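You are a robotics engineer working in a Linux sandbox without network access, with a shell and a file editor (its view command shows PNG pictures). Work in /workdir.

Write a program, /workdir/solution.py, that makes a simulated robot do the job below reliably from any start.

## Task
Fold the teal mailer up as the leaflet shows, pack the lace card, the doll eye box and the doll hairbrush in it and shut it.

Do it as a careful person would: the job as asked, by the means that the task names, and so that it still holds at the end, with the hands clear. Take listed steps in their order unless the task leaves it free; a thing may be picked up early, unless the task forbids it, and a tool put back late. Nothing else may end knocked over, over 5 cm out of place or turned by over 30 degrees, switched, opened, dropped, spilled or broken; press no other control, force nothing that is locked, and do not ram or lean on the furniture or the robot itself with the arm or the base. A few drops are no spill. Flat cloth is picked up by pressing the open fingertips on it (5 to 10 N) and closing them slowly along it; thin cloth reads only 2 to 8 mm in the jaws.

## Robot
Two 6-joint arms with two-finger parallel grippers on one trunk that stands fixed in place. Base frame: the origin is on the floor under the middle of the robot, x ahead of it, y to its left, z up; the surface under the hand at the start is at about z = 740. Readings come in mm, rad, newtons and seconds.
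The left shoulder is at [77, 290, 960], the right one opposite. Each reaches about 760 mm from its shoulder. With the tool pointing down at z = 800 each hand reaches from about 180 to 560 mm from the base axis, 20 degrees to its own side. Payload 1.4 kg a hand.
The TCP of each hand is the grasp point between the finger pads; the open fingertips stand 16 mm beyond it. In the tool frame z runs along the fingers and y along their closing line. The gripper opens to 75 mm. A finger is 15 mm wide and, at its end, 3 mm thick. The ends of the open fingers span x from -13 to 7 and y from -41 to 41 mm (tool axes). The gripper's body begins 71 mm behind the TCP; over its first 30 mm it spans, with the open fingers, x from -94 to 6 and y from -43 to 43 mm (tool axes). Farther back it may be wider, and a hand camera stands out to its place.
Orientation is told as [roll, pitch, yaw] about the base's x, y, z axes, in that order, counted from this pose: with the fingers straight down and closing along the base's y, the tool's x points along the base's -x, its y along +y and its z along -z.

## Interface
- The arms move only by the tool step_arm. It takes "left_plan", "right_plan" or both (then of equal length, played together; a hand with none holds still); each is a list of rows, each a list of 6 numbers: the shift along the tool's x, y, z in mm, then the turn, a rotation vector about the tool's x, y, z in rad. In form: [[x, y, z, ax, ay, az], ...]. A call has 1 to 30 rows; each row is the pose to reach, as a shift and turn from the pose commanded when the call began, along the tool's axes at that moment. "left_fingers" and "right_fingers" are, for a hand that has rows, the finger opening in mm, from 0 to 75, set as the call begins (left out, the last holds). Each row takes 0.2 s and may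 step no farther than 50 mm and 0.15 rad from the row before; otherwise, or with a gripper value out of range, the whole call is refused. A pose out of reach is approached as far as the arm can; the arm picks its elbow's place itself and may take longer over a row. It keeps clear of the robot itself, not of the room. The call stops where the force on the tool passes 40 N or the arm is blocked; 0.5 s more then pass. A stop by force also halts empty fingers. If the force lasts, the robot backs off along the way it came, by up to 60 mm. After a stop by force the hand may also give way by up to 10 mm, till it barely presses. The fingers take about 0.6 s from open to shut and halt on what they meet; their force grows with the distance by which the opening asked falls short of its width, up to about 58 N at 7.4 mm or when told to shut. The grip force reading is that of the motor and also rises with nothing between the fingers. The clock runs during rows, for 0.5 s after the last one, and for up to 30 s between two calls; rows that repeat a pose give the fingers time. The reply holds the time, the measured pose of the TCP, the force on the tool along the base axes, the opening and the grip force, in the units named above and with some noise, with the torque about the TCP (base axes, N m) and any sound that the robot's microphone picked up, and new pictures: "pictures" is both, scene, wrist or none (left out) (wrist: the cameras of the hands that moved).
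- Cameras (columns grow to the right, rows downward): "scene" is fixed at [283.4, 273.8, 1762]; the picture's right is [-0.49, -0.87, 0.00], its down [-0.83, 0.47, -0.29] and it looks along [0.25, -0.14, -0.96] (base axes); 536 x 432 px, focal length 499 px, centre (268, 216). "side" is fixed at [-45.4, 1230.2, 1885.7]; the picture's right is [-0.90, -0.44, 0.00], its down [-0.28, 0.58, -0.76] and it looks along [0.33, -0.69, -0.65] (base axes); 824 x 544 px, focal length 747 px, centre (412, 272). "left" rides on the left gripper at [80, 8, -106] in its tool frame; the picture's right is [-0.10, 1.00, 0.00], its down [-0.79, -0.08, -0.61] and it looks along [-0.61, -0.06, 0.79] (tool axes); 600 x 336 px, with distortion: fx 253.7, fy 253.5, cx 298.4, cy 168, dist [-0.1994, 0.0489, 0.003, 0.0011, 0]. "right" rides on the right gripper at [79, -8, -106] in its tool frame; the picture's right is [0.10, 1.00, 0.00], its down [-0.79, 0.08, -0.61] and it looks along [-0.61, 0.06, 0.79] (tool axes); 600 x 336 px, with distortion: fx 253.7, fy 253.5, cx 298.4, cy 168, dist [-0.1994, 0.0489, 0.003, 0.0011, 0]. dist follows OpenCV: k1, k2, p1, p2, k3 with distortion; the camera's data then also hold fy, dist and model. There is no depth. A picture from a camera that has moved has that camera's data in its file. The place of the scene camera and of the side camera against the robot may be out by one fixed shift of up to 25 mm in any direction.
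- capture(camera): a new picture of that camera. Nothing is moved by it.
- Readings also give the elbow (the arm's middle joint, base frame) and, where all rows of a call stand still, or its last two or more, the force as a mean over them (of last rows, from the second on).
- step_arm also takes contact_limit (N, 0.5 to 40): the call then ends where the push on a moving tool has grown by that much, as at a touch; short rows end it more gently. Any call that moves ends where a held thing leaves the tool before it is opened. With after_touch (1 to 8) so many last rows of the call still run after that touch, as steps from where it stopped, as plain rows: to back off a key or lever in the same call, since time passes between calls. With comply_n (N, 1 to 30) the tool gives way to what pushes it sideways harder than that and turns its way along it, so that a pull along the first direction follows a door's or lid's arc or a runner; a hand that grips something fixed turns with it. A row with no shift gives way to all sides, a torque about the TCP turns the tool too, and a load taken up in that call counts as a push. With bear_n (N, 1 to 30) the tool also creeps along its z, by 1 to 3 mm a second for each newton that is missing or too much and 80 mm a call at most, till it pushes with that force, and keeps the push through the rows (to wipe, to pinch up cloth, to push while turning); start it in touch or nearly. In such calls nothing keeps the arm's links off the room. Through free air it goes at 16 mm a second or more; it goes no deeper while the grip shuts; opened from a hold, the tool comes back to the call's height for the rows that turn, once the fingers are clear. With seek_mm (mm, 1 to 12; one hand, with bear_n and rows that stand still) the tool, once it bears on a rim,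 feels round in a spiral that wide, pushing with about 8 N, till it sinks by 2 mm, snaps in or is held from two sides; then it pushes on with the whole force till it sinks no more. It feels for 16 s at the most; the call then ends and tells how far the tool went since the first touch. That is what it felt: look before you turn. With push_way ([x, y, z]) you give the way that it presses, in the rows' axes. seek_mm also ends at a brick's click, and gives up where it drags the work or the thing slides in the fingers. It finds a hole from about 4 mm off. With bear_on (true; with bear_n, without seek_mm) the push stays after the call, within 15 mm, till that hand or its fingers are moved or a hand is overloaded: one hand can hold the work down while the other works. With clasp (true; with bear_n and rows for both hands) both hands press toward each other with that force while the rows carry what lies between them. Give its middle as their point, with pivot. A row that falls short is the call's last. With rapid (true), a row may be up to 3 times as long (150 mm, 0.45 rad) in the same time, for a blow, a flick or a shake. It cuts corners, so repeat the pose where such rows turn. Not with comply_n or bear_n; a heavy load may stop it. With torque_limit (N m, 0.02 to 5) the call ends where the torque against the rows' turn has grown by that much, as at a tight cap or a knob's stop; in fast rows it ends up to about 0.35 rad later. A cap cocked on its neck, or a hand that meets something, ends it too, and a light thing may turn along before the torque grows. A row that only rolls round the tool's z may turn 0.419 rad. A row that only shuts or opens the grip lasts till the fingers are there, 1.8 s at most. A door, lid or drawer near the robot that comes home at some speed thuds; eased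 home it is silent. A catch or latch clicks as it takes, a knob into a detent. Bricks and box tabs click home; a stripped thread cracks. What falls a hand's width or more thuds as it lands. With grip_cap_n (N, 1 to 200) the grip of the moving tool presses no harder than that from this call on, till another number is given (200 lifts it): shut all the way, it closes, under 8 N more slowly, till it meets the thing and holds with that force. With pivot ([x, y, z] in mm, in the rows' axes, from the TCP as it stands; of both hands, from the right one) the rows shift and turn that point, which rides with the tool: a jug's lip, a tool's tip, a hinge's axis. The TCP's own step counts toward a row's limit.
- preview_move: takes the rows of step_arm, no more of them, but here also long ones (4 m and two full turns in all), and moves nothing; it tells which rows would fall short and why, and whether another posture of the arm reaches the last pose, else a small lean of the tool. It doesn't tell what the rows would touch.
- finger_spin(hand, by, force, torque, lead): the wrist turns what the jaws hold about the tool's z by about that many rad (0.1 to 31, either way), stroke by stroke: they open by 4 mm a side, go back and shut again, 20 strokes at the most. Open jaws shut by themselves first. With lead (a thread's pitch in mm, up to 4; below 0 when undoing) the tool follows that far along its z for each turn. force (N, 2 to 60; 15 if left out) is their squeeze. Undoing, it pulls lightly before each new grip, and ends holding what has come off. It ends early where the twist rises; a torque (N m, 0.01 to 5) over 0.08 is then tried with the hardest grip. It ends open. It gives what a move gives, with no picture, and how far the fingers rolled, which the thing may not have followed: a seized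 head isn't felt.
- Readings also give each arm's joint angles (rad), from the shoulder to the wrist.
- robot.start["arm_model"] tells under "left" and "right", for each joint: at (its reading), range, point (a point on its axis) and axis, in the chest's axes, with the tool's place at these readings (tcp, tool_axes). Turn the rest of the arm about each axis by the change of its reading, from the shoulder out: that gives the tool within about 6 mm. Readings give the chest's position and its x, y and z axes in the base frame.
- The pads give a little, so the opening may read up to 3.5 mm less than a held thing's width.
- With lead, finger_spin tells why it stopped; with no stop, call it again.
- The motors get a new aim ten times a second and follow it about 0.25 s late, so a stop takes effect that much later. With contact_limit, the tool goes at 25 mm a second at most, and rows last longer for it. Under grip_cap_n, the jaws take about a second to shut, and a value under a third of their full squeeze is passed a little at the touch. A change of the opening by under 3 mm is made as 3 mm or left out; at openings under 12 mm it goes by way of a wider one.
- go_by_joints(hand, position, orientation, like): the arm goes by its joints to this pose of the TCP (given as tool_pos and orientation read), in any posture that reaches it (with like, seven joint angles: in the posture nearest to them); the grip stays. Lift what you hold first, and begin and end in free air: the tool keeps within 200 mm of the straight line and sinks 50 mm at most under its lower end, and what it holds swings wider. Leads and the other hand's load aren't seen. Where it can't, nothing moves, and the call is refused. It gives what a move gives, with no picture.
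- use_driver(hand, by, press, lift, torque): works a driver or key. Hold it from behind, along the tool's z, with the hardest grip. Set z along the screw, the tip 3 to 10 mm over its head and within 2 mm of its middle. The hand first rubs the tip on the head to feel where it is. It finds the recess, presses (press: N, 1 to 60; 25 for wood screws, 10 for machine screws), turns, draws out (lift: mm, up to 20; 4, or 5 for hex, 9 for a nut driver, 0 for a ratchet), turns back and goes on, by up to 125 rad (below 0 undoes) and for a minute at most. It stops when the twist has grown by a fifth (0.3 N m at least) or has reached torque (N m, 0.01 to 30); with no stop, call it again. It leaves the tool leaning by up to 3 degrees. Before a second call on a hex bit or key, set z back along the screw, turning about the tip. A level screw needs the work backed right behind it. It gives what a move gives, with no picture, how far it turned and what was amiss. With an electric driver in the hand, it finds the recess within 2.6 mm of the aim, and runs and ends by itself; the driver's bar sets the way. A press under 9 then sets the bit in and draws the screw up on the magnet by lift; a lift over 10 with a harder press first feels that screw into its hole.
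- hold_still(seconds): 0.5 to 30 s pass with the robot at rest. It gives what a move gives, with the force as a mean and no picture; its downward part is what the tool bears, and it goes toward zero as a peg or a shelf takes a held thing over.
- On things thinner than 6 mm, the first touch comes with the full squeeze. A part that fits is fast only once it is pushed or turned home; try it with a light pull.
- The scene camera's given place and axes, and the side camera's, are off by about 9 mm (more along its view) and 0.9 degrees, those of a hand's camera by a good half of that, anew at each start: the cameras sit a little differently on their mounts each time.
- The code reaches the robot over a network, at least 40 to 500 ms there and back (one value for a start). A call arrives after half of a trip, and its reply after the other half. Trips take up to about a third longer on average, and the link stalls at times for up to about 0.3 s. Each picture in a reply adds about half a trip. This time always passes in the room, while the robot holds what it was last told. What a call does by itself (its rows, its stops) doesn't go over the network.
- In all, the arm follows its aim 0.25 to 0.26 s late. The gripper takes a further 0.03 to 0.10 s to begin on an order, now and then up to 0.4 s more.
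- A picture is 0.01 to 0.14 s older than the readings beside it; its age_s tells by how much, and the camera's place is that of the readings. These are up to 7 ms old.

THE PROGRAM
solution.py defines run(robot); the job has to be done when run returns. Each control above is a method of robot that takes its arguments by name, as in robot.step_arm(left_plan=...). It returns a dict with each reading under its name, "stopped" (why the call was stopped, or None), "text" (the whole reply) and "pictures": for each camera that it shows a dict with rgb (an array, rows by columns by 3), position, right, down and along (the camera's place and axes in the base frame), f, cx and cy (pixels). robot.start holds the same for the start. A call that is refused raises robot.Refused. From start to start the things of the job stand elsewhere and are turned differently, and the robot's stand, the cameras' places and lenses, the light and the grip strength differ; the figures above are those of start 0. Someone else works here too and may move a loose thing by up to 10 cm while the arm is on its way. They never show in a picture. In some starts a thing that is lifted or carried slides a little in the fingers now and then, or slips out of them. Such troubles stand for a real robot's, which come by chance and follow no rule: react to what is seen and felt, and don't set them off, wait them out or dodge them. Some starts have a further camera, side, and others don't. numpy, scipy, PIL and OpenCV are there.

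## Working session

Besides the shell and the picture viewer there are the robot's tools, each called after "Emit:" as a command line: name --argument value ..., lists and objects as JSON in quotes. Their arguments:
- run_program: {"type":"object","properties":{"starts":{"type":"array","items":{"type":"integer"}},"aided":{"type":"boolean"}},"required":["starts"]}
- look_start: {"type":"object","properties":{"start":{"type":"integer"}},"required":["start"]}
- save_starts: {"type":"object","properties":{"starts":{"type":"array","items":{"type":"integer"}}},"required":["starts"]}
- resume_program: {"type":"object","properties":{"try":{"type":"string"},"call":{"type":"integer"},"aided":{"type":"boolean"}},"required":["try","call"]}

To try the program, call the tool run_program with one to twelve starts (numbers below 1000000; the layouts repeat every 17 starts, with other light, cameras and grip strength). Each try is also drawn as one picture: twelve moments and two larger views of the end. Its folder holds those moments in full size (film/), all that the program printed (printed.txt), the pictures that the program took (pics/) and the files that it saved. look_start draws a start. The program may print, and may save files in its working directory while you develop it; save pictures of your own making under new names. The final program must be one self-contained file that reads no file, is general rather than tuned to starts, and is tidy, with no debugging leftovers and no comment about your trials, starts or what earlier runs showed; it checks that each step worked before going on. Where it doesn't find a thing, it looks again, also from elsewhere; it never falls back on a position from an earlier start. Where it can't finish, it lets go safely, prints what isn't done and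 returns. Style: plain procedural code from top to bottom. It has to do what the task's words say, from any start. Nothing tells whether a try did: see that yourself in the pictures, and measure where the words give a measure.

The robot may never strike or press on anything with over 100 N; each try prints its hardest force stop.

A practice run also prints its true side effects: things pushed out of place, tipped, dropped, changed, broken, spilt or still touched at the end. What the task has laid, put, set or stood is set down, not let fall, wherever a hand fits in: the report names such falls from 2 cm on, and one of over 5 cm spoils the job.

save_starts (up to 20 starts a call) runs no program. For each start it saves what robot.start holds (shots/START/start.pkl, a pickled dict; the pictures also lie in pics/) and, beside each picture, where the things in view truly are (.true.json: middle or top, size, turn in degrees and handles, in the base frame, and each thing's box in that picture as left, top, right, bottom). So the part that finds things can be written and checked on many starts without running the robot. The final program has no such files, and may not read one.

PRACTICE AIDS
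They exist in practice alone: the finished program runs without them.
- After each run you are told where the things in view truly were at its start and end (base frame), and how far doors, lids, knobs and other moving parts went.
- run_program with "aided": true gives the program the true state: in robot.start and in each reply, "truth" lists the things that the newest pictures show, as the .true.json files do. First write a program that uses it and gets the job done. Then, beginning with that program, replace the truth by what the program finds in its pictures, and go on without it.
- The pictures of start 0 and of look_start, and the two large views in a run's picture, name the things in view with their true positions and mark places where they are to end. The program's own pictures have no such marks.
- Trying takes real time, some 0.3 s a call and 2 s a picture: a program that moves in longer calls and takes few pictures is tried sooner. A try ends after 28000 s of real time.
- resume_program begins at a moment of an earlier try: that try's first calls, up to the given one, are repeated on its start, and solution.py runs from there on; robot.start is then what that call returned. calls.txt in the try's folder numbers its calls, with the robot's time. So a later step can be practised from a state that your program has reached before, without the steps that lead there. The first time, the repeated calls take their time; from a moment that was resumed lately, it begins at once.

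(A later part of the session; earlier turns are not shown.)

```bash
cd /workdir && cat src/g_fold.py src/h_walls.py
```

```text
# ---------------------------------------------------------------- working on the mailer

def spot(u, v, z):
    """A point given in the mailer's frame."""
    return apply(on_table(*S.mailer.place), [u, v, z])


def way(u, v, z=0.0):
    """A direction given in the mailer's frame."""
    return on_table(*S.mailer.place)[:3, :3] @ vec(u, v, z)


def bearing(degrees):
    """A level direction, counted from the mailer's u toward its v."""
    return way(np.cos(np.radians(degrees)), np.sin(np.radians(degrees)))


def aimed(heading, lean, camera):
    """The tool's axes for fingers that lean toward one bearing with the camera toward another."""
    return attitude(leaning(bearing(heading), lean), bearing(camera))


def slanted(along, across, camera):
    """The tool's axes for fingers that lean by so many degrees toward the mailer's u and v."""
    return attitude(way(*np.tan(np.radians([along, across])), -1), bearing(camera))


def resting(R, point, opening=0.0):
    """The pose in which the middle of the fingertips is over a point and their lowest corner as high as it."""
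    corners = vec([(x, y, 0) for x in (-6.8, 6.7) for y in (-opening / 2 - 3.3, opening / 2 + 3.3)]) @ R.T
    return tip_at(R, point - UP * corners[:, 2].min())


def press_down(hand, R, point, opening=0.0, force=12.0):
    """Sets the fingertips on a point and leaves them pressing there."""
    pose = resting(R, point, opening)
    travel(hand, raised(pose, 28 * UP), opening)
    make_sure(hand)
    follow(hand, [raised(pose, 6 * UP)], step=8)
    follow(hand, [pose, pose], step=2, push=[0 * UP, -force * UP])


def lift_off(hand, height=28):
    pose = tip_at(S.arms[hand].goal[:3, :3], fingertip(hand))
    follow(hand, [pose, raised(pose, height * UP)], step=12)


# Where a fingertip may bear on the blank to slide it, on the hand's own side: the panel, u and how far out.
DRAG_POINTS = [("{} outer", 0, 145), ("{} outer", 42, 145), ("{} outer", -42, 145), ("{} back ear", 100, 120), ("lid", 190, 60),
               ("front", -100, 60), ("floor", -35, 65), ("floor", 35, 65), ("floor", 10, 0)]


def drag_paths(hand, goal, choices, opening=0):
    """Yields the poses in which a hand's fingertips can slide the blank to a place, with the motor angles at both ends.

    They go a little beyond the place, as they slip on the card.
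    """
    s, room, poses = SIDES[hand], surroundings(hand), panel_poses(S.mailer)
    for (panel, u, v), camera in product(choices, (90 * s, -90 * s, 130, -130, 180)):
        if apply(poses[panel.format(hand)], (u, v * s, 0))[2] > TABLE + 7:
            continue
        grip = inverse(poses["floor"]) @ resting(aimed(0, 0, camera), spot(u, v * s, CARD))
        shift = (on_table(*goal) @ grip - poses["floor"] @ grip)[:3, 3]
        beyond = unit(shift) * min(0.45 * np.linalg.norm(shift), 10)
        path = [raised(on_table(*(S.mailer.place + t * (goal - S.mailer.place))) @ grip, t * beyond) for t in np.linspace(0, 1, 8)]
        postures = [posture(hand, pose) for pose in (raised(path[0], 8 * UP), raised(path[0], 30 * UP), raised(path[-1], 30 * UP))]
        if all(q is not None for q in postures) and room(postures[0], opening) > 4:
            if min(box_gaps(PLATFORM, *arm_balls(hand, q, 0))[:-3].min() for q in postures) > 45:
                yield path, postures[1:]


def plan_drag(goal):
    """The paths toward a place or half way there, and their end: for both hands if they have room, else for one with open fingers."""
    for stop in (goal, (S.mailer.place + goal) / 2):
        rights = list(drag_paths("right", stop, DRAG_POINTS))
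        for left, left_ends in drag_paths("left", stop, DRAG_POINTS if rights else []):
            for right, right_ends in rights:
                gaps = [(balls_gap(guarded_balls("left", a), guarded_balls("right", b)), balls_gap(arm_balls("left", a, 0), arm_balls("right", b, 0)))
                        for a, b in zip(left_ends, right_ends)]
                if np.min(gaps) > 30 and np.linalg.norm(apply(left[0], TIP) - apply(right[0], TIP)) > 120:
                    return {"left": left, "right": right}, stop
    for stop, choice, hand in product((goal, stop), (("floor", 15, 0), ("floor", 0, 50), ("{} outer", 0, 135)), HANDS):
        for path, _ in drag_paths(hand, stop, [choice], 70):
            return {hand: path}, stop
    raise Trouble("neither hand gets at the blank")


def drag(goal):
    """Slides the blank toward a place under the fingertips."""
    (paths, goal), aims = plan_drag(goal), {}
    opening, force = (0, 6) if len(paths) == 2 else (70, 9)
    for hand, path in paths.items():
        press_down(hand, path[0][:3, :3], apply(path[0], TIP), opening, force)
    count = max(len(between(*path[:2], 7, 0.04)) for path in paths.values())
    for hand, path in paths.items():
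        rows = [part_way(A, B, k / count) for A, B in zip(path, path[1:]) for k in range(1, count + 1)]
        pushes = [force * (0.45 * unit(path[-1][:3, 3] - path[0][:3, 3]) - UP)] * (len(rows) + 5)
        aims[hand] = aims_along(hand, rows[:1] * 2 + rows + rows[-1:] * 3, pushes)
    send(aims)
    S.mailer.place = S.mailer.place + 0.8 * (goal - S.mailer.place)
    for hand in paths:
        lift_off(hand)


def panel_at(name, angle):
    """A panel's pose with its own fold at another angle."""
    return panel_poses(refolded({name: angle}))[name]


def sweep(hand, name, points, attitudes, angles, pushes, most):
    """Leads the fingertips round a crease with a point of its panel, or one for each angle; forces are along the flat blank's axes."""
    poses = [panel_at(name, angle) for angle in angles]
    tips = map(apply, poses, np.broadcast_to(points, (len(poses), 3)))
    guide(hand, list(map(tip_at, map(attitudes, angles), tips)), [M[:3, :3] for M in poses], pushes, most)
    S.mailer.angles[name] = angles[-1]


def bear(hand, *forces):
    """Presses with one force after the other, from wherever the fingertips have got to."""
    for force in forces:
        follow(hand, [tip_at(S.arms[hand].goal[:3, :3], fingertip(hand))], step=8, push=force)


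def turned(pose, point, rotation):
    """A pose turned about a point by a rotation vector."""
    R = turn(rotation)
    return frame(R, point - R @ point) @ pose


def pinch_poses(name, point, R, span, angles):
    """Poses of a hand with one fingertip beside a flap's edge and the other on its crease, as it tilts about that."""
    axis = way(*PANELS[name].axis)
    out = np.cross(UP, axis)
    middle = spot(*point, 0) - out * (span / 2 - 1.5)
    start = turned(resting(R, middle, span + 5), middle + out * span / 2, -axis * CARD / span)
    return [turned(start, middle - out * (span / 2 + 3) + CARD * UP, axis * np.radians(angle)) for angle in angles]


def pinch_up(hand, name, point, R, end, span, lean_in):
    """Raises a flat flap: pinches it between its edge and its crease and tilts the hand.

    The arm may lean inward meanwhile with some N, which keeps the finger on the crease from sliding.
    """
    poses = pinch_poses(name, point, R, span, np.r_[0, 0.3, np.linspace(6, end, 8), 0.62 * end])
    inward = lean_in * np.cross(way(*PANELS[name].axis), UP)
    travel(hand, raised(poses[0], 28 * UP), span + 5)
    make_sure(hand)
    follow(hand, [raised(poses[0], 6 * UP)], step=8)
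    settle(hand)
    follow(hand, poses[:2], step=2, push=[0 * UP, -15 * UP])
    follow(hand, poses[1:2], push=inward - 15 * UP, fingers=span - 10, rest=7, grip_cap_n=9)
    follow(hand, poses[2:-1], step=14, push=inward - 13 * UP)
    follow(hand, poses[-1:], step=14, push=-8 * UP)
    follow(hand, poses[-1:], push=-8 * UP, fingers=75, rest=1, grip_cap_n=200)
    follow(hand, [poses[-1], raised(poses[-1], -30 * poses[-1][:3, 2])], step=12)
    S.mailer.angles[name] = 0.57 * end - 7


# ---------------------------------------------------------------- the front and back walls

def slide_blank(goal, within):
    """Slides the mailer, with its side walls still down, till it is within so many mm of a place, or nearly so after many drags."""
    goal = goal + S.aside
    for drags in range(8):
        miss = S.mailer.place - goal
        if max(np.hypot(*miss[:2]), 200 * abs(miss[2])) < within * max(1, drags / 2 - 0.5):
            return
        clear_way(goal)
        drag(goal)
        look()
    raise Trouble("the blank would not slide to its place")


def flat_place():
    return vec(min(379, S.station[0] - 57), 113, 0)


WALLS_PLACE = vec(389, 116, 0)
# The flaps that are creased first, so that a finger gets under them: hand, point of the edge, lean, camera and pinch_up's figures.
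CREASES = {"right inner": ("right", (0, -248.2), 20, 180, 48, 70, 0), "front": ("left", (-133.8, 50), 0, 90, 42, 70, 0),
           "left inner": ("left", (0, 248.2), 0, 180, 55, 70, 0), "left wing": ("left", (205, 149.9), 35, 180, 60, 64, 2)}


def crease(name):
    hand, point, lean, camera, *figures = CREASES[name]
    slide_blank(flat_place(), 9)
    pinch_up(hand, name, point, aimed(0, lean, camera), *figures)


def lift_back_wall():
    """Slips the shut fingers under the left wing, then behind the lid, and carries the lid and the back wall up."""
    slide_blank(flat_place(), 9)
    press_down("right", aimed(30, 37, 275), spot(-20, 57, CARD), force=13)
    R, nearer = aimed(-75, 60, 180), aimed(-70, 58, 180)
    travel("left", tip_at(nearer, spot(178, 162, 30)), 0)
    follow("left", [tip_at(nearer, spot(178, 158, 6))], step=8)
    follow("left", [tip_at(R, spot(180, 125, 5)), tip_at(R, spot(182, 98, 5))], step=6, push=way(0, -1))
    angles = (2, 4, 7, 10, 14, 18, 23, 28, 34, 40, 47, 54, 61, 68, 75, 82, 89, 96, 103)
    points = [(182, np.interp(a, (10, 60), (96, 82)), np.interp(a, (10, 60), (5, -4))) for a in angles]
    sweep("left", "back", points, lambda a: R, angles, [(0, -1, np.interp(a, (0, 20, 100), (1.5, 2.5, 1.5))) for a in angles], (2, 2, 4))
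    poses = [tip_at(R, apply(panel_at("back", a), points[-1])) for a in range(96, 30, -8)]
    follow("left", poses + [raised(poses[-1], way(-10, 90, 15))], step=12)
    S.mailer.angles["back"] = 45
    lift_off("right")


def back_attitude(angle):
    return aimed(-72, np.interp(angle, (30, 45, 90, 110, 130, 150), (68, 72, 76, 76, 68, 56)), 180)


def bend_back_wall():
    """Bends the back wall far forward by the foot of the lid.

    The right hand holds the blank from beyond the lid's sweep, with its fingers wide apart so that the blank cannot turn.
    """
    def pose_at(angle, point):
        return tip_at(back_attitude(angle), apply(panel_at("back", angle), point))

    slide_blank(flat_place(), 18)
    press_down("right", aimed(0, 0, 143), spot(-21, -206, CARD), 75, 15)
    start, point = S.mailer.angles["back"], (147, 72, -6)
    behind = pose_at(start - 12, (153, 72, -6))
    travel("left", raised(behind, way(-12, 90, 16)), 0)
    follow("left", [behind], step=8)
    angles = [angle for angle in (*range(40, 129, 8), 135, 140, 144) if angle > start - 6]
    pushes = np.interp(angles, (start, start + 30, 120, 135, 144), (0, 1.6, 2, 3, 7))
    sweep("left", "back", point, back_attitude, angles, np.outer(pushes, (-0.2, 0, 1)), (1, 2, 3))
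    bear("left", *np.outer((11, 13, 15), way(-0.25, 0, -1)))
    S.arms["left"].extra = np.zeros(3)
    sweep("left", "back", point, back_attitude, (138, 128, 116, 104, 92), np.outer((3, 1.3, 1, 0.5, 0), UP), (0.5, 0.5, 0.5))
    follow("left", [pose_at(65, point), raised(pose_at(65, point), way(10, 100, 0))], step=15)
    S.mailer.angles["back"] = 80
    lift_off("right")


def front_attitude(angle):
    return slanted(np.interp(angle, (45, 90, 148), (0, 20, 36)), -np.interp(angle, (45, 90, 148), (18, 30, 40)), 270)


def raise_front_wall():
    """Sets the shut fingers down beside the front wall's edge and carries that round the crease with their side."""
    start, out = S.mailer.angles["front"], way(-1, 0)
    angles = np.linspace(start, 88, 2 + int((88 - start) / 7))
    poses = [panel_at("front", angle) for angle in angles]
    edges = [apply(M, (-133.8, 60, 0)) for M in poses]
    firm, lift = np.interp(angles, (0, 60, 90), (5.5, 2, 1)), np.interp(angles, (20, 45, 90), (1.5, 2.8, 3.2))

    def at(edge, angle=start):
        return resting(front_attitude(angle), edge + 3.3 * out - min(edges[0][2] - TABLE, 20) * UP)

    travel("left", at(edges[0] + 11 * out + 28 * UP), 0)
    follow("left", [at(edges[0] + 10 * out + 7 * UP)], step=10)
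    follow("left", [at(edges[0] + 7 * out), at(edges[0]), at(edges[0])], step=2, push=[-UP, -1.5 * UP, -firm[0] * out - 1.5 * UP])
    guide("left", list(map(at, edges[1:], angles[1:])), [M[:3, :3] for M in poses[1:]], np.c_[firm, 0 * firm, lift][1:], (0, 1, 3))
    S.arms["left"].extra = np.zeros(3)


def fold_front_wall():
    slide_blank(WALLS_PLACE, 7)
    press_down("right", aimed(70, 28, 272), spot(33, 42, CARD), force=13)
    raise_front_wall()
    point, angles = (-119, 60, -4), (95, 105, 115, 125, 132, 138, 143, 148, 150)
    sweep("left", "front", point, front_attitude, angles, np.outer([3, 3, 3, 3, 3.5, 5, 8, 11, 14], UP), (1, 1, 2))
    follow("left", [tip_at(front_attitude(a), apply(panel_at("front", a), point)) for a in range(135, 64, -10)], step=10)
    follow("left", [tip_at(front_attitude(65), spot(-100, 65, 95))], step=15)
    S.mailer.angles["front"] = 80
    lift_off("right")
```

```bash
cd /workdir && cat src/a_math.py src/b_arm.py src/c_mailer.py
```

```text
"""Folds a roll-end mailer with two arms, packs three things in it and shuts it.

Lengths are in mm and poses are 4 x 4 matrices in the world frame, in which the table top is z = TABLE.
"""
import re
from itertools import product
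from types import SimpleNamespace

import cv2
import numpy as np
from scipy.ndimage import map_coordinates
from scipy.sparse.csgraph import dijkstra
from scipy.spatial.distance import cdist
from scipy.spatial.transform import Rotation

TABLE = 740.0
HANDS = ("left", "right")
S = SimpleNamespace()


class Trouble(Exception):
    """A step has gone wrong."""


# ---------------------------------------------------------------- geometry

DOWN = np.diag([-1.0, 1.0, -1.0])
UP = np.array([0.0, 0.0, 1.0])


def vec(*x):
    return np.array(x[0] if len(x) == 1 else x, float)


def unit(v):
    v = np.asarray(v, float)
    return v / (np.linalg.norm(v, axis=-1, keepdims=True) + 1e-12)


def turn(rotvec):
    return cv2.Rodrigues(np.asarray(rotvec, float))[0]


def rotvec_of(R):
    return Rotation.from_matrix(R).as_rotvec()


def frame(R, p):
    M = np.eye(4)
    M[:3, :3], M[:3, 3] = R, p
    return M


def inverse(M):
    return frame(M[:3, :3].T, -M[:3, :3].T @ M[:3, 3])


def apply(M, X):
    return np.asarray(X, float) @ M[:3, :3].T + M[:3, 3]


def nudge(x):
    """The pose of a shift x[:3] and a turn x[3:6]."""
    return frame(turn(x[3:6]), x[:3])


def twist_of(M):
    return np.r_[M[:3, 3], rotvec_of(M[:3, :3])]


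def on_table(x, y, yaw, z=TABLE):
    return frame(turn([0, 0, yaw]), [x, y, z])


def raised(pose, shift):
    return frame(pose[:3, :3], pose[:3, 3] + shift)


def squared_up(R):
    u, _, v = np.linalg.svd(R)
    return u @ v


def wrap(angle, period=2 * np.pi):
    return (angle + period / 2) % period - period / 2


def jacobian(f, x, steps):
    r = f(x)
    return r, np.stack([(f(x + np.eye(len(x))[i] * s) - r) / s for i, s in enumerate(steps)], 1)


# ---------------------------------------------------------------- the arms' model

JOINTS, ELBOW = [0, 1, 3, 4, 5, 6], 2
CHEST = vec(0, 0, 960)
TIP = vec(-0.7, 0, 16)
STIFFNESS = vec(80, 80, 80, 10, 10, 10)
FRICTION = vec(4, 14.5, 11, 9, 7, 8) / 1000
# With the command much farther ahead of the tool than this, the robot takes the arm for blocked.
MOST_LEAD = 92.0
# What is estimated for an arm, as (expected, spread): joint offsets, flex under weight (rad per N m),
# backlash, the place of its base and the place of its camera on the mount.
ARM_GUESS = np.r_[np.zeros(6), vec(0, 0.75, 2.5, 9, 9, 0) / 1000, vec(3, 1.2, 1, 0.8, 1.6, 0.7) / 1000, np.zeros(12)]
ARM_SPREAD = np.r_[vec(8, 12, 12, 40, 30, 45) / 1000, vec(0.01, 0.5, 1, 3, 5, 0.01) / 1000, np.full(6, 0.001),
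                   [12, 4, 2.5, 0.002, 0.002, 0.002], [4, 4, 8, 0.007, 0.007, 0.007]]


def read_pose(reply, hand):
    return frame(Rotation.from_euler("xyz", reply[hand + "_orientation"]).as_matrix() @ DOWN, reply[hand + "_tool_pos"])


def camera_pose(picture):
    return frame(squared_up(vec([picture["right"], picture["down"], picture["along"]]).T), picture["position"])


def make_arm(start, hand):
    model = start["arm_model"][hand]
    arm = SimpleNamespace(
        at=vec(model["at"])[JOINTS], limits=vec(model["range"])[JOINTS], axes=unit(vec(model["axis"])[JOINTS]),
        points=vec(model["point"])[JOINTS] + CHEST, home=frame(squared_up(vec(model["tool_axes"]).T), model["tcp"] + CHEST),
        mount=inverse(read_pose(start, hand)) @ camera_pose(start["pictures"][hand]),
        errors=ARM_GUESS.copy(), commanded=read_pose(start, hand), opening=start[hand + "_grip_width"])
    arm.usable = arm.limits.copy()
    arm.usable[ELBOW, 0] = np.radians(21)
    arm.q, arm.aim, arm.way, arm.push = arm.at.copy(), arm.at.copy(), np.zeros(6), np.zeros(3)
    arm.extra, arm.contact, arm.load, arm.lost = np.zeros(3), TIP, np.zeros((0, 3)), True
    return arm


def forward(arm, q):
    """The TCP's pose as the motors read it, with each joint's axis and a point on it."""
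    M, axes, points = np.eye(4), np.zeros((6, 3)), np.zeros((6, 3))
    for i in range(6):
        axes[i], points[i] = M[:3, :3] @ arm.axes[i], M[:3, :3] @ arm.points[i] + M[:3, 3]
        R = turn(arm.axes[i] * (q[i] - arm.at[i]))
        M = M @ frame(R, arm.points[i] - R @ arm.points[i])
    return M @ arm.home, axes, points


def solve_joints(arm, goal, q):
    """Joint angles near q for a pose as the motors read it, and how far they miss it."""
    weights, q = vec(1, 1, 1, 200, 200, 200), np.array(q)
    for _ in range(60):
        M, axes, points = forward(arm, q)
        miss = np.r_[goal[:3, 3] - M[:3, 3], rotvec_of(goal[:3, :3] @ M[:3, :3].T)] * weights
        if np.linalg.norm(miss) < 0.02:
            break
        Jm = np.vstack([np.cross(axes, M[:3, 3] - points).T, axes.T]) * weights[:, None]
        step = np.linalg.solve(Jm.T @ Jm + 20 * np.eye(6), Jm.T @ miss)
        q = np.clip(q + step * min(1, 0.4 / (abs(step).max() + 1e-12)), *arm.limits.T)
    return q, np.linalg.norm(miss)


def weight_torques(arm, q):
    M, axes, points = forward(arm, q)
    links = [(1.47, 2, points[1:3].mean(0)), (0.98, 3, points[2:4].mean(0)), (0.47, 4, points[3:5].mean(0)),
             (0.4, 5, points[5]), (0.7, 6, apply(M, [-44, 0, -90]))]
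    lever = np.stack([axes[:, 1], -axes[:, 0], np.zeros(6)], 1)
    torques = np.zeros(6)
    for mass, n, middle in links:
        torques[:n] += 9.81e-3 * mass * ((middle - points[:n]) * lever[:n]).sum(1)
    return torques


def base_pose(arm, errors, stand):
    foot = frame(np.eye(3), arm.points[0])
    chest = frame(np.eye(3), CHEST)
    return chest @ nudge(stand) @ inverse(chest) @ foot @ nudge(errors[18:24]) @ inverse(foot)


def link_angles(errors, q, way, torques):
    return q + errors[:6] + errors[6:12] * torques - errors[12:18] * way


def true_pose(hand):
    """Where the TCP really is, by the last readings."""
    arm = S.arms[hand]
    q = link_angles(arm.errors, arm.q, arm.way, weight_torques(arm, arm.q))
    return base_pose(arm, arm.errors, S.stand) @ forward(arm, q)[0]


def true_mount(arm):
    return arm.mount @ nudge(arm.errors[24:30])


def motor_angles(hand, goal, near):
    """The motor angles, backlash aside, that bring the TCP to a true pose, and how far they miss it."""
    arm = S.arms[hand]
    seed = np.clip(near, *arm.usable.T) + arm.errors[:6]
    q, miss = solve_joints(arm, inverse(base_pose(arm, arm.errors, S.stand)) @ goal, seed)
    q = q - arm.errors[:6] - arm.errors[6:12] * weight_torques(arm, q)
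    return q, miss + 200 * np.abs(q - np.clip(q, *arm.usable.T)).sum()


# ---------------------------------------------------------------- moving

def call(name, **arguments):
    """Runs a control of the robot and keeps its readings."""
    try:
        reply = getattr(S.robot, name)(**arguments)
    except S.robot.Refused as refusal:
        raise Trouble(f"{name} was refused: {refusal}") from None
    if "left_tool_pos" in reply:
        S.reply = reply
        S.clicks += reply["text"].count("click")
        for hand, arm in S.arms.items():
            arm.q = solve_joints(arm, read_pose(reply, hand), vec(reply[hand + "_joint angles"])[JOINTS])[0]
            arm.way = np.clip((arm.aim - arm.q) / (0.5 * FRICTION), -1, 1)
    return reply


def part_way(A, B, share):
    return frame(turn(share * rotvec_of(B[:3, :3] @ A[:3, :3].T)) @ A[:3, :3], A[:3, 3] + share * (B[:3, 3] - A[:3, 3]))


def between(A, B, step, angle=0.1):
    """Even poses from A (left out) to B."""
    twist = twist_of(inverse(A) @ B)
    n = int(max(1, np.ceil(np.linalg.norm(twist[:3]) / step), np.ceil(np.linalg.norm(twist[3:]) / angle)))
    return [part_way(A, B, i / n) for i in range(1, n + 1)]


def lose_command(*hands):
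    """Notes that the robot has changed the commanded poses; they are near the measured ones."""
    for hand in hands:
        arm = S.arms[hand]
        arm.commanded, arm.aim, arm.lost = read_pose(S.reply, hand), arm.q.copy(), True


def send(aims, fingers=None, jolts=0, **options):
    """Plays lists of motor aims, one list a hand, in as many calls as they need.

    Card that comes free between the fingers ends a call; unless a thing is being carried, the rest is then played on.
    So it is after as many stops by force as jolts are expected.
    """
    rows, S.working = {hand: [] for hand in aims}, next(iter(aims))
    for i in range(max(len(a) for a in aims.values())):
        legs = {hand: (rows[hand][-1] if i else (S.arms[hand].commanded, None), a[min(i, len(a) - 1)]) for hand, a in aims.items()}
        legs = {hand: (last[0], forward(S.arms[hand], aim)[0], aim) for hand, (last, aim) in legs.items()}
        n = max(len(between(A, B, 48, 0.145)) for A, B, _ in legs.values())
        for hand, (A, B, aim) in legs.items():
            rows[hand] += [(part_way(A, B, k / n), aim) for k in range(1, n + 1)]
    for first in range(0, len(next(iter(rows.values()))), 30):
        arguments = dict(options)
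        for hand in aims:
            arm, part = S.arms[hand], rows[hand][first:first + 30]
            arguments[hand + "_plan"] = [twist_of(inverse(arm.commanded) @ pose).tolist() for pose, _ in part]
            arm.commanded, arm.aim = part[-1][0], solve_joints(arm, *part[-1])[0]
            if fingers and fingers.get(hand) is not None:
                arguments[hand + "_fingers"] = arm.opening = float(fingers[hand])
        reply = call("step_arm", **arguments)
        if reply["stopped"]:
            done = first + int((re.findall(r"row (\d+)", reply["stopped"]) or [1])[0]) - 1
            rest = {hand: [aim for _, aim in rows[hand][done:]] if hand in aims else [arm.aim] for hand, arm in S.arms.items()}
            lose_command(*HANDS)
            if "left the tool" in reply["stopped"] and not any(len(arm.load) for arm in S.arms.values()):
                return send(rest, fingers, jolts, **options)
            if "force on the tool" in reply["stopped"] and jolts:
                return send(rest, fingers, jolts - 1, **options)
            raise Trouble(reply["stopped"])
        for hand in aims:
            if f"{hand} hand out of reach" in reply["text"]:
                lose_command(hand)
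                S.caution += 8
                raise Trouble(f"the {hand} arm was held back")
    return reply


def out_of_reach(hand, pose):
    """The trouble of a pose out of reach; for the next try the mailer is to lie a little nearer or farther."""
    away = (pose[:3, 3] - S.arms[hand].points[0]) * (1, 1, 0)
    S.aside = np.clip(S.aside + 7 * unit(away) * np.sign(360 - np.linalg.norm(away)), -15, 15)
    return Trouble(f"the {hand} hand cannot reach {pose[:3, 3].round()}")


def aims_along(hand, path, pushes):
    """Motor aims that lead the TCP through true poses in spite of friction and backlash, exerting these forces."""
    arm = S.arms[hand]
    lash = arm.errors[12:18]
    before, way, aims = arm.q - lash * arm.way, arm.way.copy(), []
    for pose, force in zip(path, pushes):
        q, miss = motor_angles(hand, pose, before)
        if miss > 3:
            raise out_of_reach(hand, pose)
        way = np.clip(way + (q - before) / 0.0012, -1, 1)
        M, axes, points = forward(arm, q)
        levers = np.cross(axes, apply(M, arm.contact) - points)
        lead = levers @ force / 1000 / STIFFNESS
        lead *= MOST_LEAD / max(MOST_LEAD, np.linalg.norm(lead @ levers))
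        aims.append(np.clip(q + way * (FRICTION + lash) + lead, *arm.usable.T))
        before = q
    arm.goal, arm.push = path[-1], pushes[-1]
    return aims


def rows_to(hand, poses, step, push):
    """Poses and forces, row by row, of straight lines through poses; push (N) is one force for all or one for each."""
    arm, path, pushes = S.arms[hand], [], []
    last, last_force = arm.goal, arm.push
    for pose, force in zip(poses, np.broadcast_to(np.zeros(3) if push is None else push, (len(poses), 3))):
        leg = between(last, pose, step, min(0.13, 0.03 + step / 200))
        leg += [pose] * (int(np.linalg.norm(force - last_force) / 2) - len(leg))
        path += leg
        pushes += list(np.linspace(last_force, force, len(leg) + 1)[1:])
        last, last_force = pose, force
    return path, pushes


def follow(hand, poses, step=20, fingers=None, push=None, rest=1, **options):
    """Moves in straight lines through true poses, step mm to a row."""
    path, pushes = rows_to(hand, poses, step, push)
    return send({hand: aims_along(hand, path + path[-1:] * rest, pushes + pushes[-1:] * rest)}, {hand: fingers}, **options)


def settle(hand, within=0.8):
    """Works off what is left between the hand and its goal in free air."""
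    arm = S.arms[hand]
    for _ in range(4):
        if np.linalg.norm(true_pose(hand)[:3, 3] - arm.goal[:3, 3]) < within:
            break
        short = motor_angles(hand, arm.goal, arm.q)[0] - (arm.q - arm.errors[12:18] * arm.way)
        pushing = np.sign(short) * (arm.aim - arm.q) > 0.5 * FRICTION
        aim = np.where(pushing, arm.aim + short, arm.q + short + 0.85 * np.sign(short) * FRICTION)
        send({hand: [np.where(abs(short) > 0.001, aim, arm.aim)] * 2})


def jump(hand, pose):
    """Goes to a true pose by the joints, which also makes the commanded pose known."""
    arm = S.arms[hand]
    arm.aim = motor_angles(hand, pose, arm.q)[0]
    target = forward(arm, arm.aim)[0]
    angles = Rotation.from_matrix(target[:3, :3] @ DOWN).as_euler("xyz")
    call("go_by_joints", hand=hand, position=target[:3, 3].tolist(), orientation=angles.tolist(), like=np.insert(arm.aim, 2, 0).tolist())
    arm.commanded, arm.goal, arm.lost = target, pose, False


def fingertip(hand):
    return apply(true_pose(hand), TIP)


def guide(hand, poses, axes, pushes, most, step=8, fingers=None, slack=24):
    """Leads the fingertips through poses against a load, pushing harder where they trail, by slack mm at most.

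    The pushes expected and the most that is added to them (N) are given along each pose's own axes.
    """
    arm, count = S.arms[hand], len(poses)
    for pose, R, push in zip(poses, np.broadcast_to(axes, (count, 3, 3)), np.broadcast_to(pushes, (count, 3))):
        follow(hand, [pose], step=step, fingers=fingers, push=R @ (push + arm.extra), rest=0)
        lag = apply(pose, TIP) - fingertip(hand)
        if np.linalg.norm(lag) > slack:
            raise Trouble(f"the {hand} fingers are held up")
        M, joints, points = forward(arm, arm.q)
        levers = np.cross(joints, apply(M, TIP) - points)
        give = levers.T @ (levers / STIFFNESS[:, None]) / 1000
        more = 0.7 * np.linalg.solve(give + 1.5 * np.eye(3), lag)
        arm.extra = np.clip(arm.extra + R.T @ more, -vec(most), most)
# ---------------------------------------------------------------- the mailer's model
# The mailer's frame lies on the table under the middle of its floor: u runs to the lid, v to the left.

CARD = 2.8
HALF_DEPTH, HALF_WIDTH, WALL = 61.5, 98.0, 73.0
SIDES = {"left": 1, "right": -1}


def make_panels():
    """Each panel as it lies in the flat blank: its parent, a point on its crease, its way from there, its outline."""
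    def both(half):
        return half + [(u, -v) for u, v in half[::-1]]

    ear = [(62.8, 94.5), (131.7, 94.5), (129.5, 127), (115.8, 151.5), (68, 151.5), (63.5, 149)]
    rows = [("floor", None, (0, 0), (1, 0), both([(-61.5, 98), (61.5, 98)])),
            ("front", "floor", (-61.5, 0), (-1, 0), both([(-61.5, 94.5), (-133.8, 94.5), (-133.8, 11), (-127, 8), (-123, 2)])),
            ("back", "floor", (61.5, 0), (1, 0), both([(61.5, 94.5), (134.5, 94.5)])),
            ("lid", "back", (134.5, 0), (1, 0), both([(134.5, 87), (253, 87)])),
            ("tuck", "lid", (253, 0), (1, 0), both([(253, 81.8), (300.4, 81.6), (312.5, 76.1), (318.8, 64.2)]))]
    sided = [("front ear", "front", 94.5, [(-u, v) for u, v in ear]), ("back ear", "back", 94.5, ear),
             ("wing", "lid", 87, [(135.5, 87), (246, 87), (223.7, 149.9), (186.8, 149.9), (169.8, 138.1), (153.1, 123.1), (142, 107.4)]),
             ("outer", "floor", 98, [(-62.3, 98), (62.3, 98), (62.3, 171), (-62.3, 171)]),
             ("top", "{} outer", 171, [(-58.5, 171), (58.5, 171), (58.2, 178), (-58.2, 178)]),
             ("inner", "{} top", 178, [(-58.2, 178), (58.2, 178), (55.2, 248.2), (-55.2, 248.2)])]
    for side, s in SIDES.items():
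        rows += [(f"{side} {name}", parent.format(side), (0, s * crease), (0, s), [(u, s * v) for u, v in outline])
                 for name, parent, crease, outline in sided]
    panels = {}
    for name, parent, crease, way, outline in rows:
        outline = vec(outline)
        if cv2.contourArea(outline.astype(np.float32), True) < 0:
            outline = outline[::-1]
        panels[name] = SimpleNamespace(parent=parent, crease=vec(*crease, CARD / 2), axis=np.cross([*way, 0], UP), outline=outline)
    return panels


PANELS = make_panels()
FOLDS = list(PANELS)[1:]


def make_mailer(x, y, yaw):
    return SimpleNamespace(place=vec(x, y, yaw), angles=dict.fromkeys(FOLDS, 0.0))


def panel_poses(mailer):
    """For each panel, the pose that takes its points in the flat blank to the world. Angles are in degrees."""
    poses = {"floor": on_table(*mailer.place)}
    for name in FOLDS:
        panel = PANELS[name]
        R = turn(panel.axis * np.radians(mailer.angles[name]))
        poses[name] = poses[panel.parent] @ frame(R, panel.crease - R @ panel.crease)
    return poses


def inside(outline, points):
    a, b = outline, np.roll(outline, -1, 0)
    x, y = points[:, :1], points[:, 1:2]
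    crossing = (a[:, 1] > y) != (b[:, 1] > y)
    return (crossing & (x < a[:, 0] + (y - a[:, 1]) * (b[:, 0] - a[:, 0]) / (b[:, 1] - a[:, 1] + 1e-12))).sum(1) % 2 == 1


def make_rims():
    """Points along the panels' outlines: (panel's number, place, outward normal, whether the card is cut there)."""
    rows = []
    for number, panel in enumerate(PANELS.values()):
        for a, b in zip(panel.outline, np.roll(panel.outline, -1, 0)):
            length, (du, dv) = np.linalg.norm(b - a), unit(b - a)
            if length > 10:
                rows += [(number, *(a + (b - a) * t / length), 0, dv, -du, 0) for t in np.linspace(3, length - 3, int(length / 5))]
    rows = vec(rows)
    joined = sum(inside(panel.outline, rows[:, 1:3] + 0.3 * rows[:, 4:6]) for panel in PANELS.values())
    return rows[:, 0].astype(int), rows[:, 1:4], rows[:, 4:7], joined == 0


RIM_PANEL, RIM_POINT, RIM_NORMAL, RIM_CUT = make_rims()


def carried_by(name):
    """A panel and all that hang on it."""
    return [name] + [n for child in FOLDS if PANELS[child].parent == name for n in carried_by(child)]


def refolded(angles, mailer=None):
    mailer = mailer or S.mailer
    return SimpleNamespace(place=mailer.place, angles={**mailer.angles, **angles})


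def ray_hits(poses, eye, points):
    """For rays from the eye through the points: the share of the way at which each meets each panel (else inf)."""
    shares = np.full((len(points), len(PANELS)), np.inf)
    for number, (name, panel) in enumerate(PANELS.items()):
        back = inverse(poses[name])
        e, p = apply(back, eye), apply(back, points)
        face = CARD if e[2] > CARD / 2 else 0.0
        share = (e[2] - face) / (e[2] - p[:, 2] + 1e-12)
        hit = (share > 0) & inside(panel.outline, e + share[:, None] * (p - e))
        shares[hit, number] = share[hit]
    return shares
```

```bash
cd /workdir && cat src/f_look.py src/i_sides.py src/l_run.py
```

```text
# ---------------------------------------------------------------- looking

# Where the right hand looks down on the table from: x, y, its camera's bearing and its lean away from that.
LOOKOUTS = [(410, -10, 90, -5), (420, -170, 90, -5), (400, -340, -90, -5), (330, -120, 180, 0), (450, -150, 200, 15)]


def high_pose(x, y, camera, lean, height):
    toward = turn([0, 0, np.radians(camera)])[:, 0]
    return tip_at(attitude(leaning(-toward, lean), toward), (x, y, TABLE + height))


def has_room(hand, pose):
    q = posture(hand, pose)
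    return q is not None and surroundings(hand)(q, 0) > 28


def views_from(hand, lookouts):
    views = []
    for pose in [high_pose(*lookout, 210) for lookout in lookouts]:
        if has_room(hand, pose):
            travel(hand, pose, 0)
            call("hold_still", seconds=0.5)
            views.append(take_view(hand))
    return views


def stand_by(*hands):
    """Takes hands to where they are out of the way and their cameras see the mailer."""
    for hand in hands:
        s = SIDES[hand]
        points = np.linspace(S.mailer.place[:2] + (-40, 160 * s), (300, 260 * s), 4)
        poses = [high_pose(*point, camera * s, 10, 230) for point in points for camera in (70, 95)]
        travel(hand, next((pose for pose in poses if has_room(hand, pose)), PARKED[hand]), 0)
        if S.arms[hand].lost:
            jump(hand, S.arms[hand].goal)


def look(changed=(), hands=HANDS):
    """Reads the mailer's place and folds, of which some may have changed; searches for it if need be. Gives the views."""
    for _ in range(3):
        try:
            stand_by(*hands)
        except Trouble as trouble:
            if hands != HANDS:
                raise
            back_off(trouble)
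            continue
        call("hold_still", seconds=0.5)
        views, known = [take_view(name) for name in (*hands, "scene")], S.mailer
        results = [(read_mailer(views, changed), S.mailer)]
        for view in views[::-1]:
            if results[-1][0] > 0.8:
                break
            S.mailer = refolded({}, known)
            S.mailer.place = search_mailer(view, known.place[2] + np.radians(np.arange(-45, 46, 3)))[0]
            results.append((read_mailer(views, changed), S.mailer))
        share, S.mailer = max(results, key=lambda result: result[0])
        if share > 0.7:
            return views
        changed = FOLDS
    raise Trouble("the mailer could not be made out")


def make_sure(hand):
    """Checks from close by that the mailer is still where it was last seen."""
    view = take_view(hand)
    found, expected = rim_counts([view], [view.camera], S.mailer, PANELS, 6)
    if found.sum() < 0.45 * expected.sum() - 10:
        raise Trouble("the mailer is not where it was")


def find_things(names, views=()):
    """Finds things in these views (but the left hand's, which is too far off), or else from one lookout after the other."""
    missing, lookouts = list(names), list(LOOKOUTS)
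    while missing:
        for name in list(missing):
            fits = [locate_thing(view, name, vec(S.station[0] + 30, -160), 310) for view in views if view.name != "left"]
            fit, place = max(fits, key=lambda result: result[0], default=(0, None))
            if fit > SURE:
                S.things[name] = place
                missing.remove(name)
        if missing and not lookouts:
            raise Trouble(f"the {missing[0]} was not found")
        if missing:
            views = views_from("right", [lookouts.pop(0)])


def withdraw(hand):
    """Stops a hand pressing; it lets go of the card, or puts a thing back where it took it, and rises."""
    arm, width = S.arms[hand], S.reply[hand + "_grip_width"]
    arm.goal, arm.push, arm.extra, arm.contact = true_pose(hand), np.zeros(3), np.zeros(3), TIP
    if len(arm.load) and width > 5:
        return put_on_table(*S.taken)
    arm.load = np.zeros((0, 3))
    if fingertip(hand)[2] < TABLE + 215:
        inward = unit((arm.points[0] - fingertip(hand)) * (1, 1, 0)) * (arm.q[ELBOW] < 0.9)
        send({hand: [arm.q] * 4}, {hand: min(width + 20 * (width > arm.opening + 1), 75)}, grip_cap_n=200)
        for back in (72, 45, 20):
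            pose = raised(arm.goal, (98 - back) * UP - back * arm.goal[:3, 2] + 15 * inward)
            q = posture(hand, pose)
            if q is not None and box_gaps(PLATFORM, *arm_balls(hand, q, 0))[:-3].min() > 25:
                return follow(hand, [pose], step=10)


def back_off(trouble):
    """Withdraws both hands, first the one that moved last, as the other may be holding the mailer down."""
    print("Backing off:", trouble)
    waiting = [S.working, other(S.working)]
    for hand in waiting * 3:
        try:
            if hand in waiting:
                withdraw(hand)
                waiting.remove(hand)
        except Trouble as more:
            print("Backing off:", more)


# ---------------------------------------------------------------- the ears and the side walls

def rolled(side, outer, bend):
    """The pose of an inner wall with the outer wall at one angle and the two creases above it bent by another in all."""
    top = np.interp(bend, (20, 40, 125, 180), (0, 8, 11, 90))
    angles = {f"{side} outer": outer, f"{side} top": top, f"{side} inner": bend - top}
    return panel_poses(refolded(angles))[f"{side} inner"], angles


def side_bend(side):
    return S.mailer.angles[f"{side} top"] + S.mailer.angles[f"{side} inner"]


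def side_pose(side, outer, bend, lean, opening, reach, u=-12, pitch=27):
    """The pose of a hand whose inner fingertip bears on an inner wall, reach mm from its end."""
    s, M = SIDES[side], rolled(side, outer, bend)[0]
    R = turn(way(0, -np.radians(pitch * np.interp(outer, (20, 90), (0.1, 1))))) @ aimed(-90 * s, lean, 180)
    if outer + bend < 66:
        point = apply(M, (u, 248.2 * s, 0)) + reach * leaning(bearing(-90 * s), 24) + way(0, 2.5 * s, -2)
    else:
        point = apply(M, (u, (248.2 - reach) * s, np.interp(bend, (90, 150), (-3.5, 0))))
    return tip_at(R, point + R[:, 1] * np.sign(R[:, 1] @ way(0, s, -1)) * opening / 2)


def raising_steps(side):
    """(outer, bend, lean, opening, reach) on the way from behind an inner wall to above the upright side.

    The fingers open while the hand still moves inward: a finger that drew back would pull the side down again.
    """
    start, rest = S.mailer.angles[f"{side} outer"], side_bend(side)
    reach = np.clip((73 * np.sin(np.radians(start)) + 70 * np.sin(np.radians(start + rest)) - 7) / np.cos(np.radians(24)), 10, 20)
    steps, opening = [(start, rest, 34, 0, reach)], 0
    for outer, bend, lean in ((3, 0, 34), (8, 0, 34), (14, 0, 34), (21, 0, 34), (30, 40, 34), (38, 43, 34), (46, 45, 34), (54, 46, 34),
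                              (62, 47, 34), (70, 48, 33), (77, 49, 30), (84, 50, 26), (90, 53, 22), (90, 62, 14), (90, 71, 7), (90, 80, 7)):
        if outer > start + 2:
            opening, reach = min(opening + 10.5 * (outer > 35), 75), min(reach + 2, 20)
            steps.append((outer, max(bend, rest + np.interp(outer - start, (0, 3, 8, 21), (0, 4, 8, 15))), lean, opening, reach))
    return steps


def ear_pull(hand, opening, height, v=96, u=0):
    return resting(slanted(0, -12 * SIDES[hand], 90 * SIDES[hand]), spot(u, v * SIDES[hand], height), opening)


def hold_floor(hand):
    """Slides the mailer to where both hands reach it and presses its floor down, out of the other hand's way."""
    if S.mailer.angles["left outer"] > 80:
        slide_box(WALLS_PLACE)
    else:
        slide_blank(WALLS_PLACE, 11)
    if hand == "left":
        press_down(hand, aimed(-40, 17, 171), spot(-19, 27, CARD))
    else:
        press_down(hand, aimed(45, 20, 194), spot(-8, -29, CARD))


# How the hand slants (see slanted) while it sweeps an ear: with the ear open, half way and far in.
EAR_SLANTS = {"left front ear": vec([(24, -39, 92), (27, -44, 135), (-2, -29, 99)]),
              "left back ear": vec([(1, -51, 156), (27, -39, 226), (30, -41, 258)]),
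              "right front ear": vec([(26, 32, -89), (26, 46, -140), (-12, 37, -96)]),
              "right back ear": vec([(5, 53, -157), (23, 39, -226), (29, 43, -249)])}


def fold_ear(name):
    side, wall, _ = name.split()
    s = SIDES[side]
    point = (73.5 if wall == "back" else -73.5, s * 136.5, -4)

    def attitude_at(angle):
        return slanted(*[np.interp(angle, (10, 85, 165), column) for column in EAR_SLANTS[name].T])

    def pose_at(angle):
        x, y, z = apply(panel_at(name, angle), point)
        return tip_at(attitude_at(angle), (x, y, max(z, TABLE + 13)))

    hold_floor(other(side))
    start = S.mailer.angles[name] * (S.mailer.angles[name] > 12)
    travel(side, raised(pose_at(start - 38), way(0, 22 * s, 24)), 0)
    follow(side, [pose_at(start - 38), pose_at(start - 22)], step=8)
    angles = [angle for angle in (-8, 4, 16, 30, 48, 68, 90, 110, 128, 144, 156, 165) if angle > start - 15]
    pushes = np.outer(np.interp(angles, (0, 100, 165), (0.6, 1, 2.4)), UP)
    guide(side, [pose_at(angle) for angle in angles], [panel_at(name, angle)[:3, :3] for angle in angles], pushes, (1, 1, 2.5))
    follow(side, [pose_at(a) for a in (150, 130, 110, 90, 70)], step=12)
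    S.mailer.angles[name] = 88
    lift_off(other(side))


def lead_side(side, steps, push, most):
    for outer, bend, lean, opening, reach in steps:
        guide(side, [side_pose(side, outer, bend, lean, opening, reach)], rolled(side, outer, bend)[0][:3, :3], push, most, fingers=opening, slack=15)
        S.mailer.angles.update(rolled(side, outer, bend)[1])


def raise_side(side):
    steps = raising_steps(side)
    first = side_pose(side, *steps[0])
    start = raised(first, way(0, (6.5 + 0.4 * steps[0][4]) * SIDES[side]))
    travel(side, raised(start, 28 * UP), 0)
    follow(side, [start, first], step=6)
    lead_side(side, steps[1:], (0, 0, 1.7), (1, 3, 3))


def raise_side_again(side):
    """Takes a side that has sprung back between the fingers and stands it up."""
    outer = S.mailer.angles[f"{side} outer"]
    first = side_pose(side, outer, 108, 92 - outer, 68, 24)
    travel(side, raised(first, -np.interp(side_bend(side), (45, 110), (68, 40)) * first[:3, 2] + 10 * UP), 68)
    follow(side, [first], step=6)
    steps = [(angle, 108, 92 - angle, 48, 24) for angle in np.linspace(outer, 91, 7)]
    lead_side(side, steps + [(91, 108, 2, 52, 20), (90, 109, 3, 58, 15)], (0, 0, 0.3), (1, 3, 1))


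def pull_walls_up(hand):
    """Presses on the top edges of both ears of the hand's own side and draws them together, which stands their walls up."""
    middle = 0.6 * (S.mailer.angles["front"] - S.mailer.angles["back"])
    aside = np.zeros(3)
    travel(hand, ear_pull(hand, 75, 100, u=middle), 75)
    for _ in range(3):
        follow(hand, [raised(ear_pull(hand, 75, 80, u=middle), aside)], step=8)
        settle(hand)
        follow(hand, [raised(ear_pull(hand, 75, 73, u=middle), aside)] * 2, step=3, push=[0 * UP, -3 * UP])
        miss = (spot(middle, 96 * SIDES[hand], 0) - fingertip(hand)) * (1, 1, 0)
        if np.linalg.norm(miss) < 4.5:
            break
        aside += 0.6 * miss
    for t in np.r_[-0.2, -0.1, np.linspace(0, 1, 11), 1]:
        opening = min(75 - 40 * t, 75)
        pose = ear_pull(hand, opening, 73 - 10 * max(t, 0), u=middle * min(1 - t, 1))
        guide(hand, [pose], np.eye(3), -np.interp(t, (-0.3, 0, 1), (3, 10, 16)) * UP, (3, 3, 0), fingers=opening, slack=14)
    S.mailer.angles.update(front=86, back=86)


def release_ears(hand):
    """Swings the ears under the fingertips back in before it leaves them."""
    for v in (95, 91, 87, 84, 84):
        if (fingertip(hand) - spot(0, 0, 0)) @ way(0, SIDES[hand]) > 86:
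            guide(hand, [ear_pull(hand, 35, 62, v)], np.eye(3), way(0, -1.5 * SIDES[hand], -8), (3, 3, 0), slack=60)
    lift_off(hand, 40)


PALM = vec(8, 0, -68)


def astride(side, v, z):
    return tip_at(slanted(33, 0, 180), spot(14, v * SIDES[side], z))


def latch_side(side):
    """Presses a side's top down with the palm while the fingers close gently on its two walls, till the tabs click."""
    def press(force, **options):
        follow(side, [astride(side, 94.5, max(fingertip(side)[2] - TABLE, 11))], push=-force * UP, jolts=2, **{"rest": 3, **options})

    arm, S.clicks = S.arms[side], 0
    steps = [(90, 89, 6, 75, 17), (90, 99, 5, 70, 14), (90, 110, 4, 63, 12)]
    lead_side(side, [step for step in steps if step[1] > side_bend(side)], (0, 0, 1.7), (1, 3, 3))
    for step in ((90, 122, 3, 55, 13, -4, 29), (90, 130, 2, 51, 12, 4, 31), (90, 140, 1, 45, 12, 12, 33)):
        guide(side, [side_pose(side, *step)], rolled(side, *step[:2])[0][:3, :3], (0, 0, 1.5), (2, 3, 4), fingers=step[3])
    guide(side, [astride(side, 79, 30), astride(side, 81, 25)], np.eye(3), -UP, (2, 2, 3))
    follow(side, [astride(side, 94, 20)], step=3, fingers=15, rest=6, push=-2 * UP)
    if S.reply[side + "_grip_width"] > 21:
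        raise Trouble(f"the {side} inner wall is jammed")
    arm.contact = PALM
    for light in (9, 15, 5, 12):
        press(light, fingers=15)
        for squeeze in (3, 7, 13):
            if S.reply[side + "_grip_width"] > 10.3:
                press(light, fingers=0, grip_cap_n=squeeze, rest=8)
        if S.reply[side + "_grip_width"] < 6:
            raise Trouble(f"the {side} walls are not between the fingers")
        for force in (16, 19, 22, 24):
            if S.clicks < 2:
                press(force, grip_cap_n=3)
        press(24, fingers=13.5, grip_cap_n=200)
        press(26)
        if S.clicks >= 2:
            break
    press(14)
    S.mailer.angles.update(side_angles(side, *((90, 180) if S.clicks else (51, 115))))


def leave_top(side):
    follow(side, [astride(side, 94.5, 14)])
    S.arms[side].contact = TIP
    follow(side, [astride(side, 94.5, 16)], fingers=26)
    follow(side, [astride(side, 94.5, 16), raised(astride(side, 94.5, 92), way(-36, 0))], step=12)


def fold_side(side):
    """Stands a side up against its two ears and latches its inner wall over them."""
    ears = [f"{hand} {wall} ear" for hand in {side, "right"} for wall in ("front", "back") if S.mailer.angles[f"{hand} outer"] < 25]
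    look(ears)
    for name in sorted(ears):
        fold([name], 78, fold_ear, name)
    hold_floor(other(side))
    if side_bend(side) < 44 or S.mailer.angles[f"{side} outer"] < 25:
        raise_side(side)
    else:
        raise_side_again(side)
    lift_off(other(side))
    if side == "left":
        pull_walls_up("right")
        latch_side(side)
        release_ears("right")
        leave_top(side)
    else:
        grip_side("left")
        latch_side(side)
        leave_top(side)
        leave_side("left")


# ---------------------------------------------------------------- the job

def fold(names, least, step, *arguments):
    """Repeats a step till the pictures show these folds at so many degrees or more."""
    for tries_left in range(5, -1, -1):
        if min(S.mailer.angles[name] for name in names) >= least:
            S.aside = np.zeros(3)
            return
        if not tries_left:
            raise Trouble(f"the mailer's {names[0]} would not fold")
        try:
            step(*arguments)
        except Trouble as trouble:
            back_off(trouble)
        look(names)


def do_job():
    for name in ("front", "left inner", "left wing"):
        fold([name], 11, crease, name)
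    fold(["back"], 35, lift_back_wall)
    fold(["back"], 72, bend_back_wall)
    fold(["right inner"], 11, crease, "right inner")
    fold(["front"], 73, fold_front_wall)
    for name in ("right front ear", "right back ear", "left front ear", "left back ear"):
        fold([name], 72, fold_ear, name)
    for side in HANDS:
        fold([f"{side} outer"], 80, fold_side, side)
    for name in LOOKS:
        if name not in S.packed:
            pack(name)
    for side in HANDS:
        fold([f"{side} wing"], 82, fold_wing, side)
    fold(["tuck"], 50, bend_tuck)
    fold(["lid"], 83, shut_lid)


def run(robot):
    begin(robot)
    try:
        get_ready()
        do_job()
    except Trouble as trouble:
        back_off(trouble)
        print("Not finished:", trouble)
```

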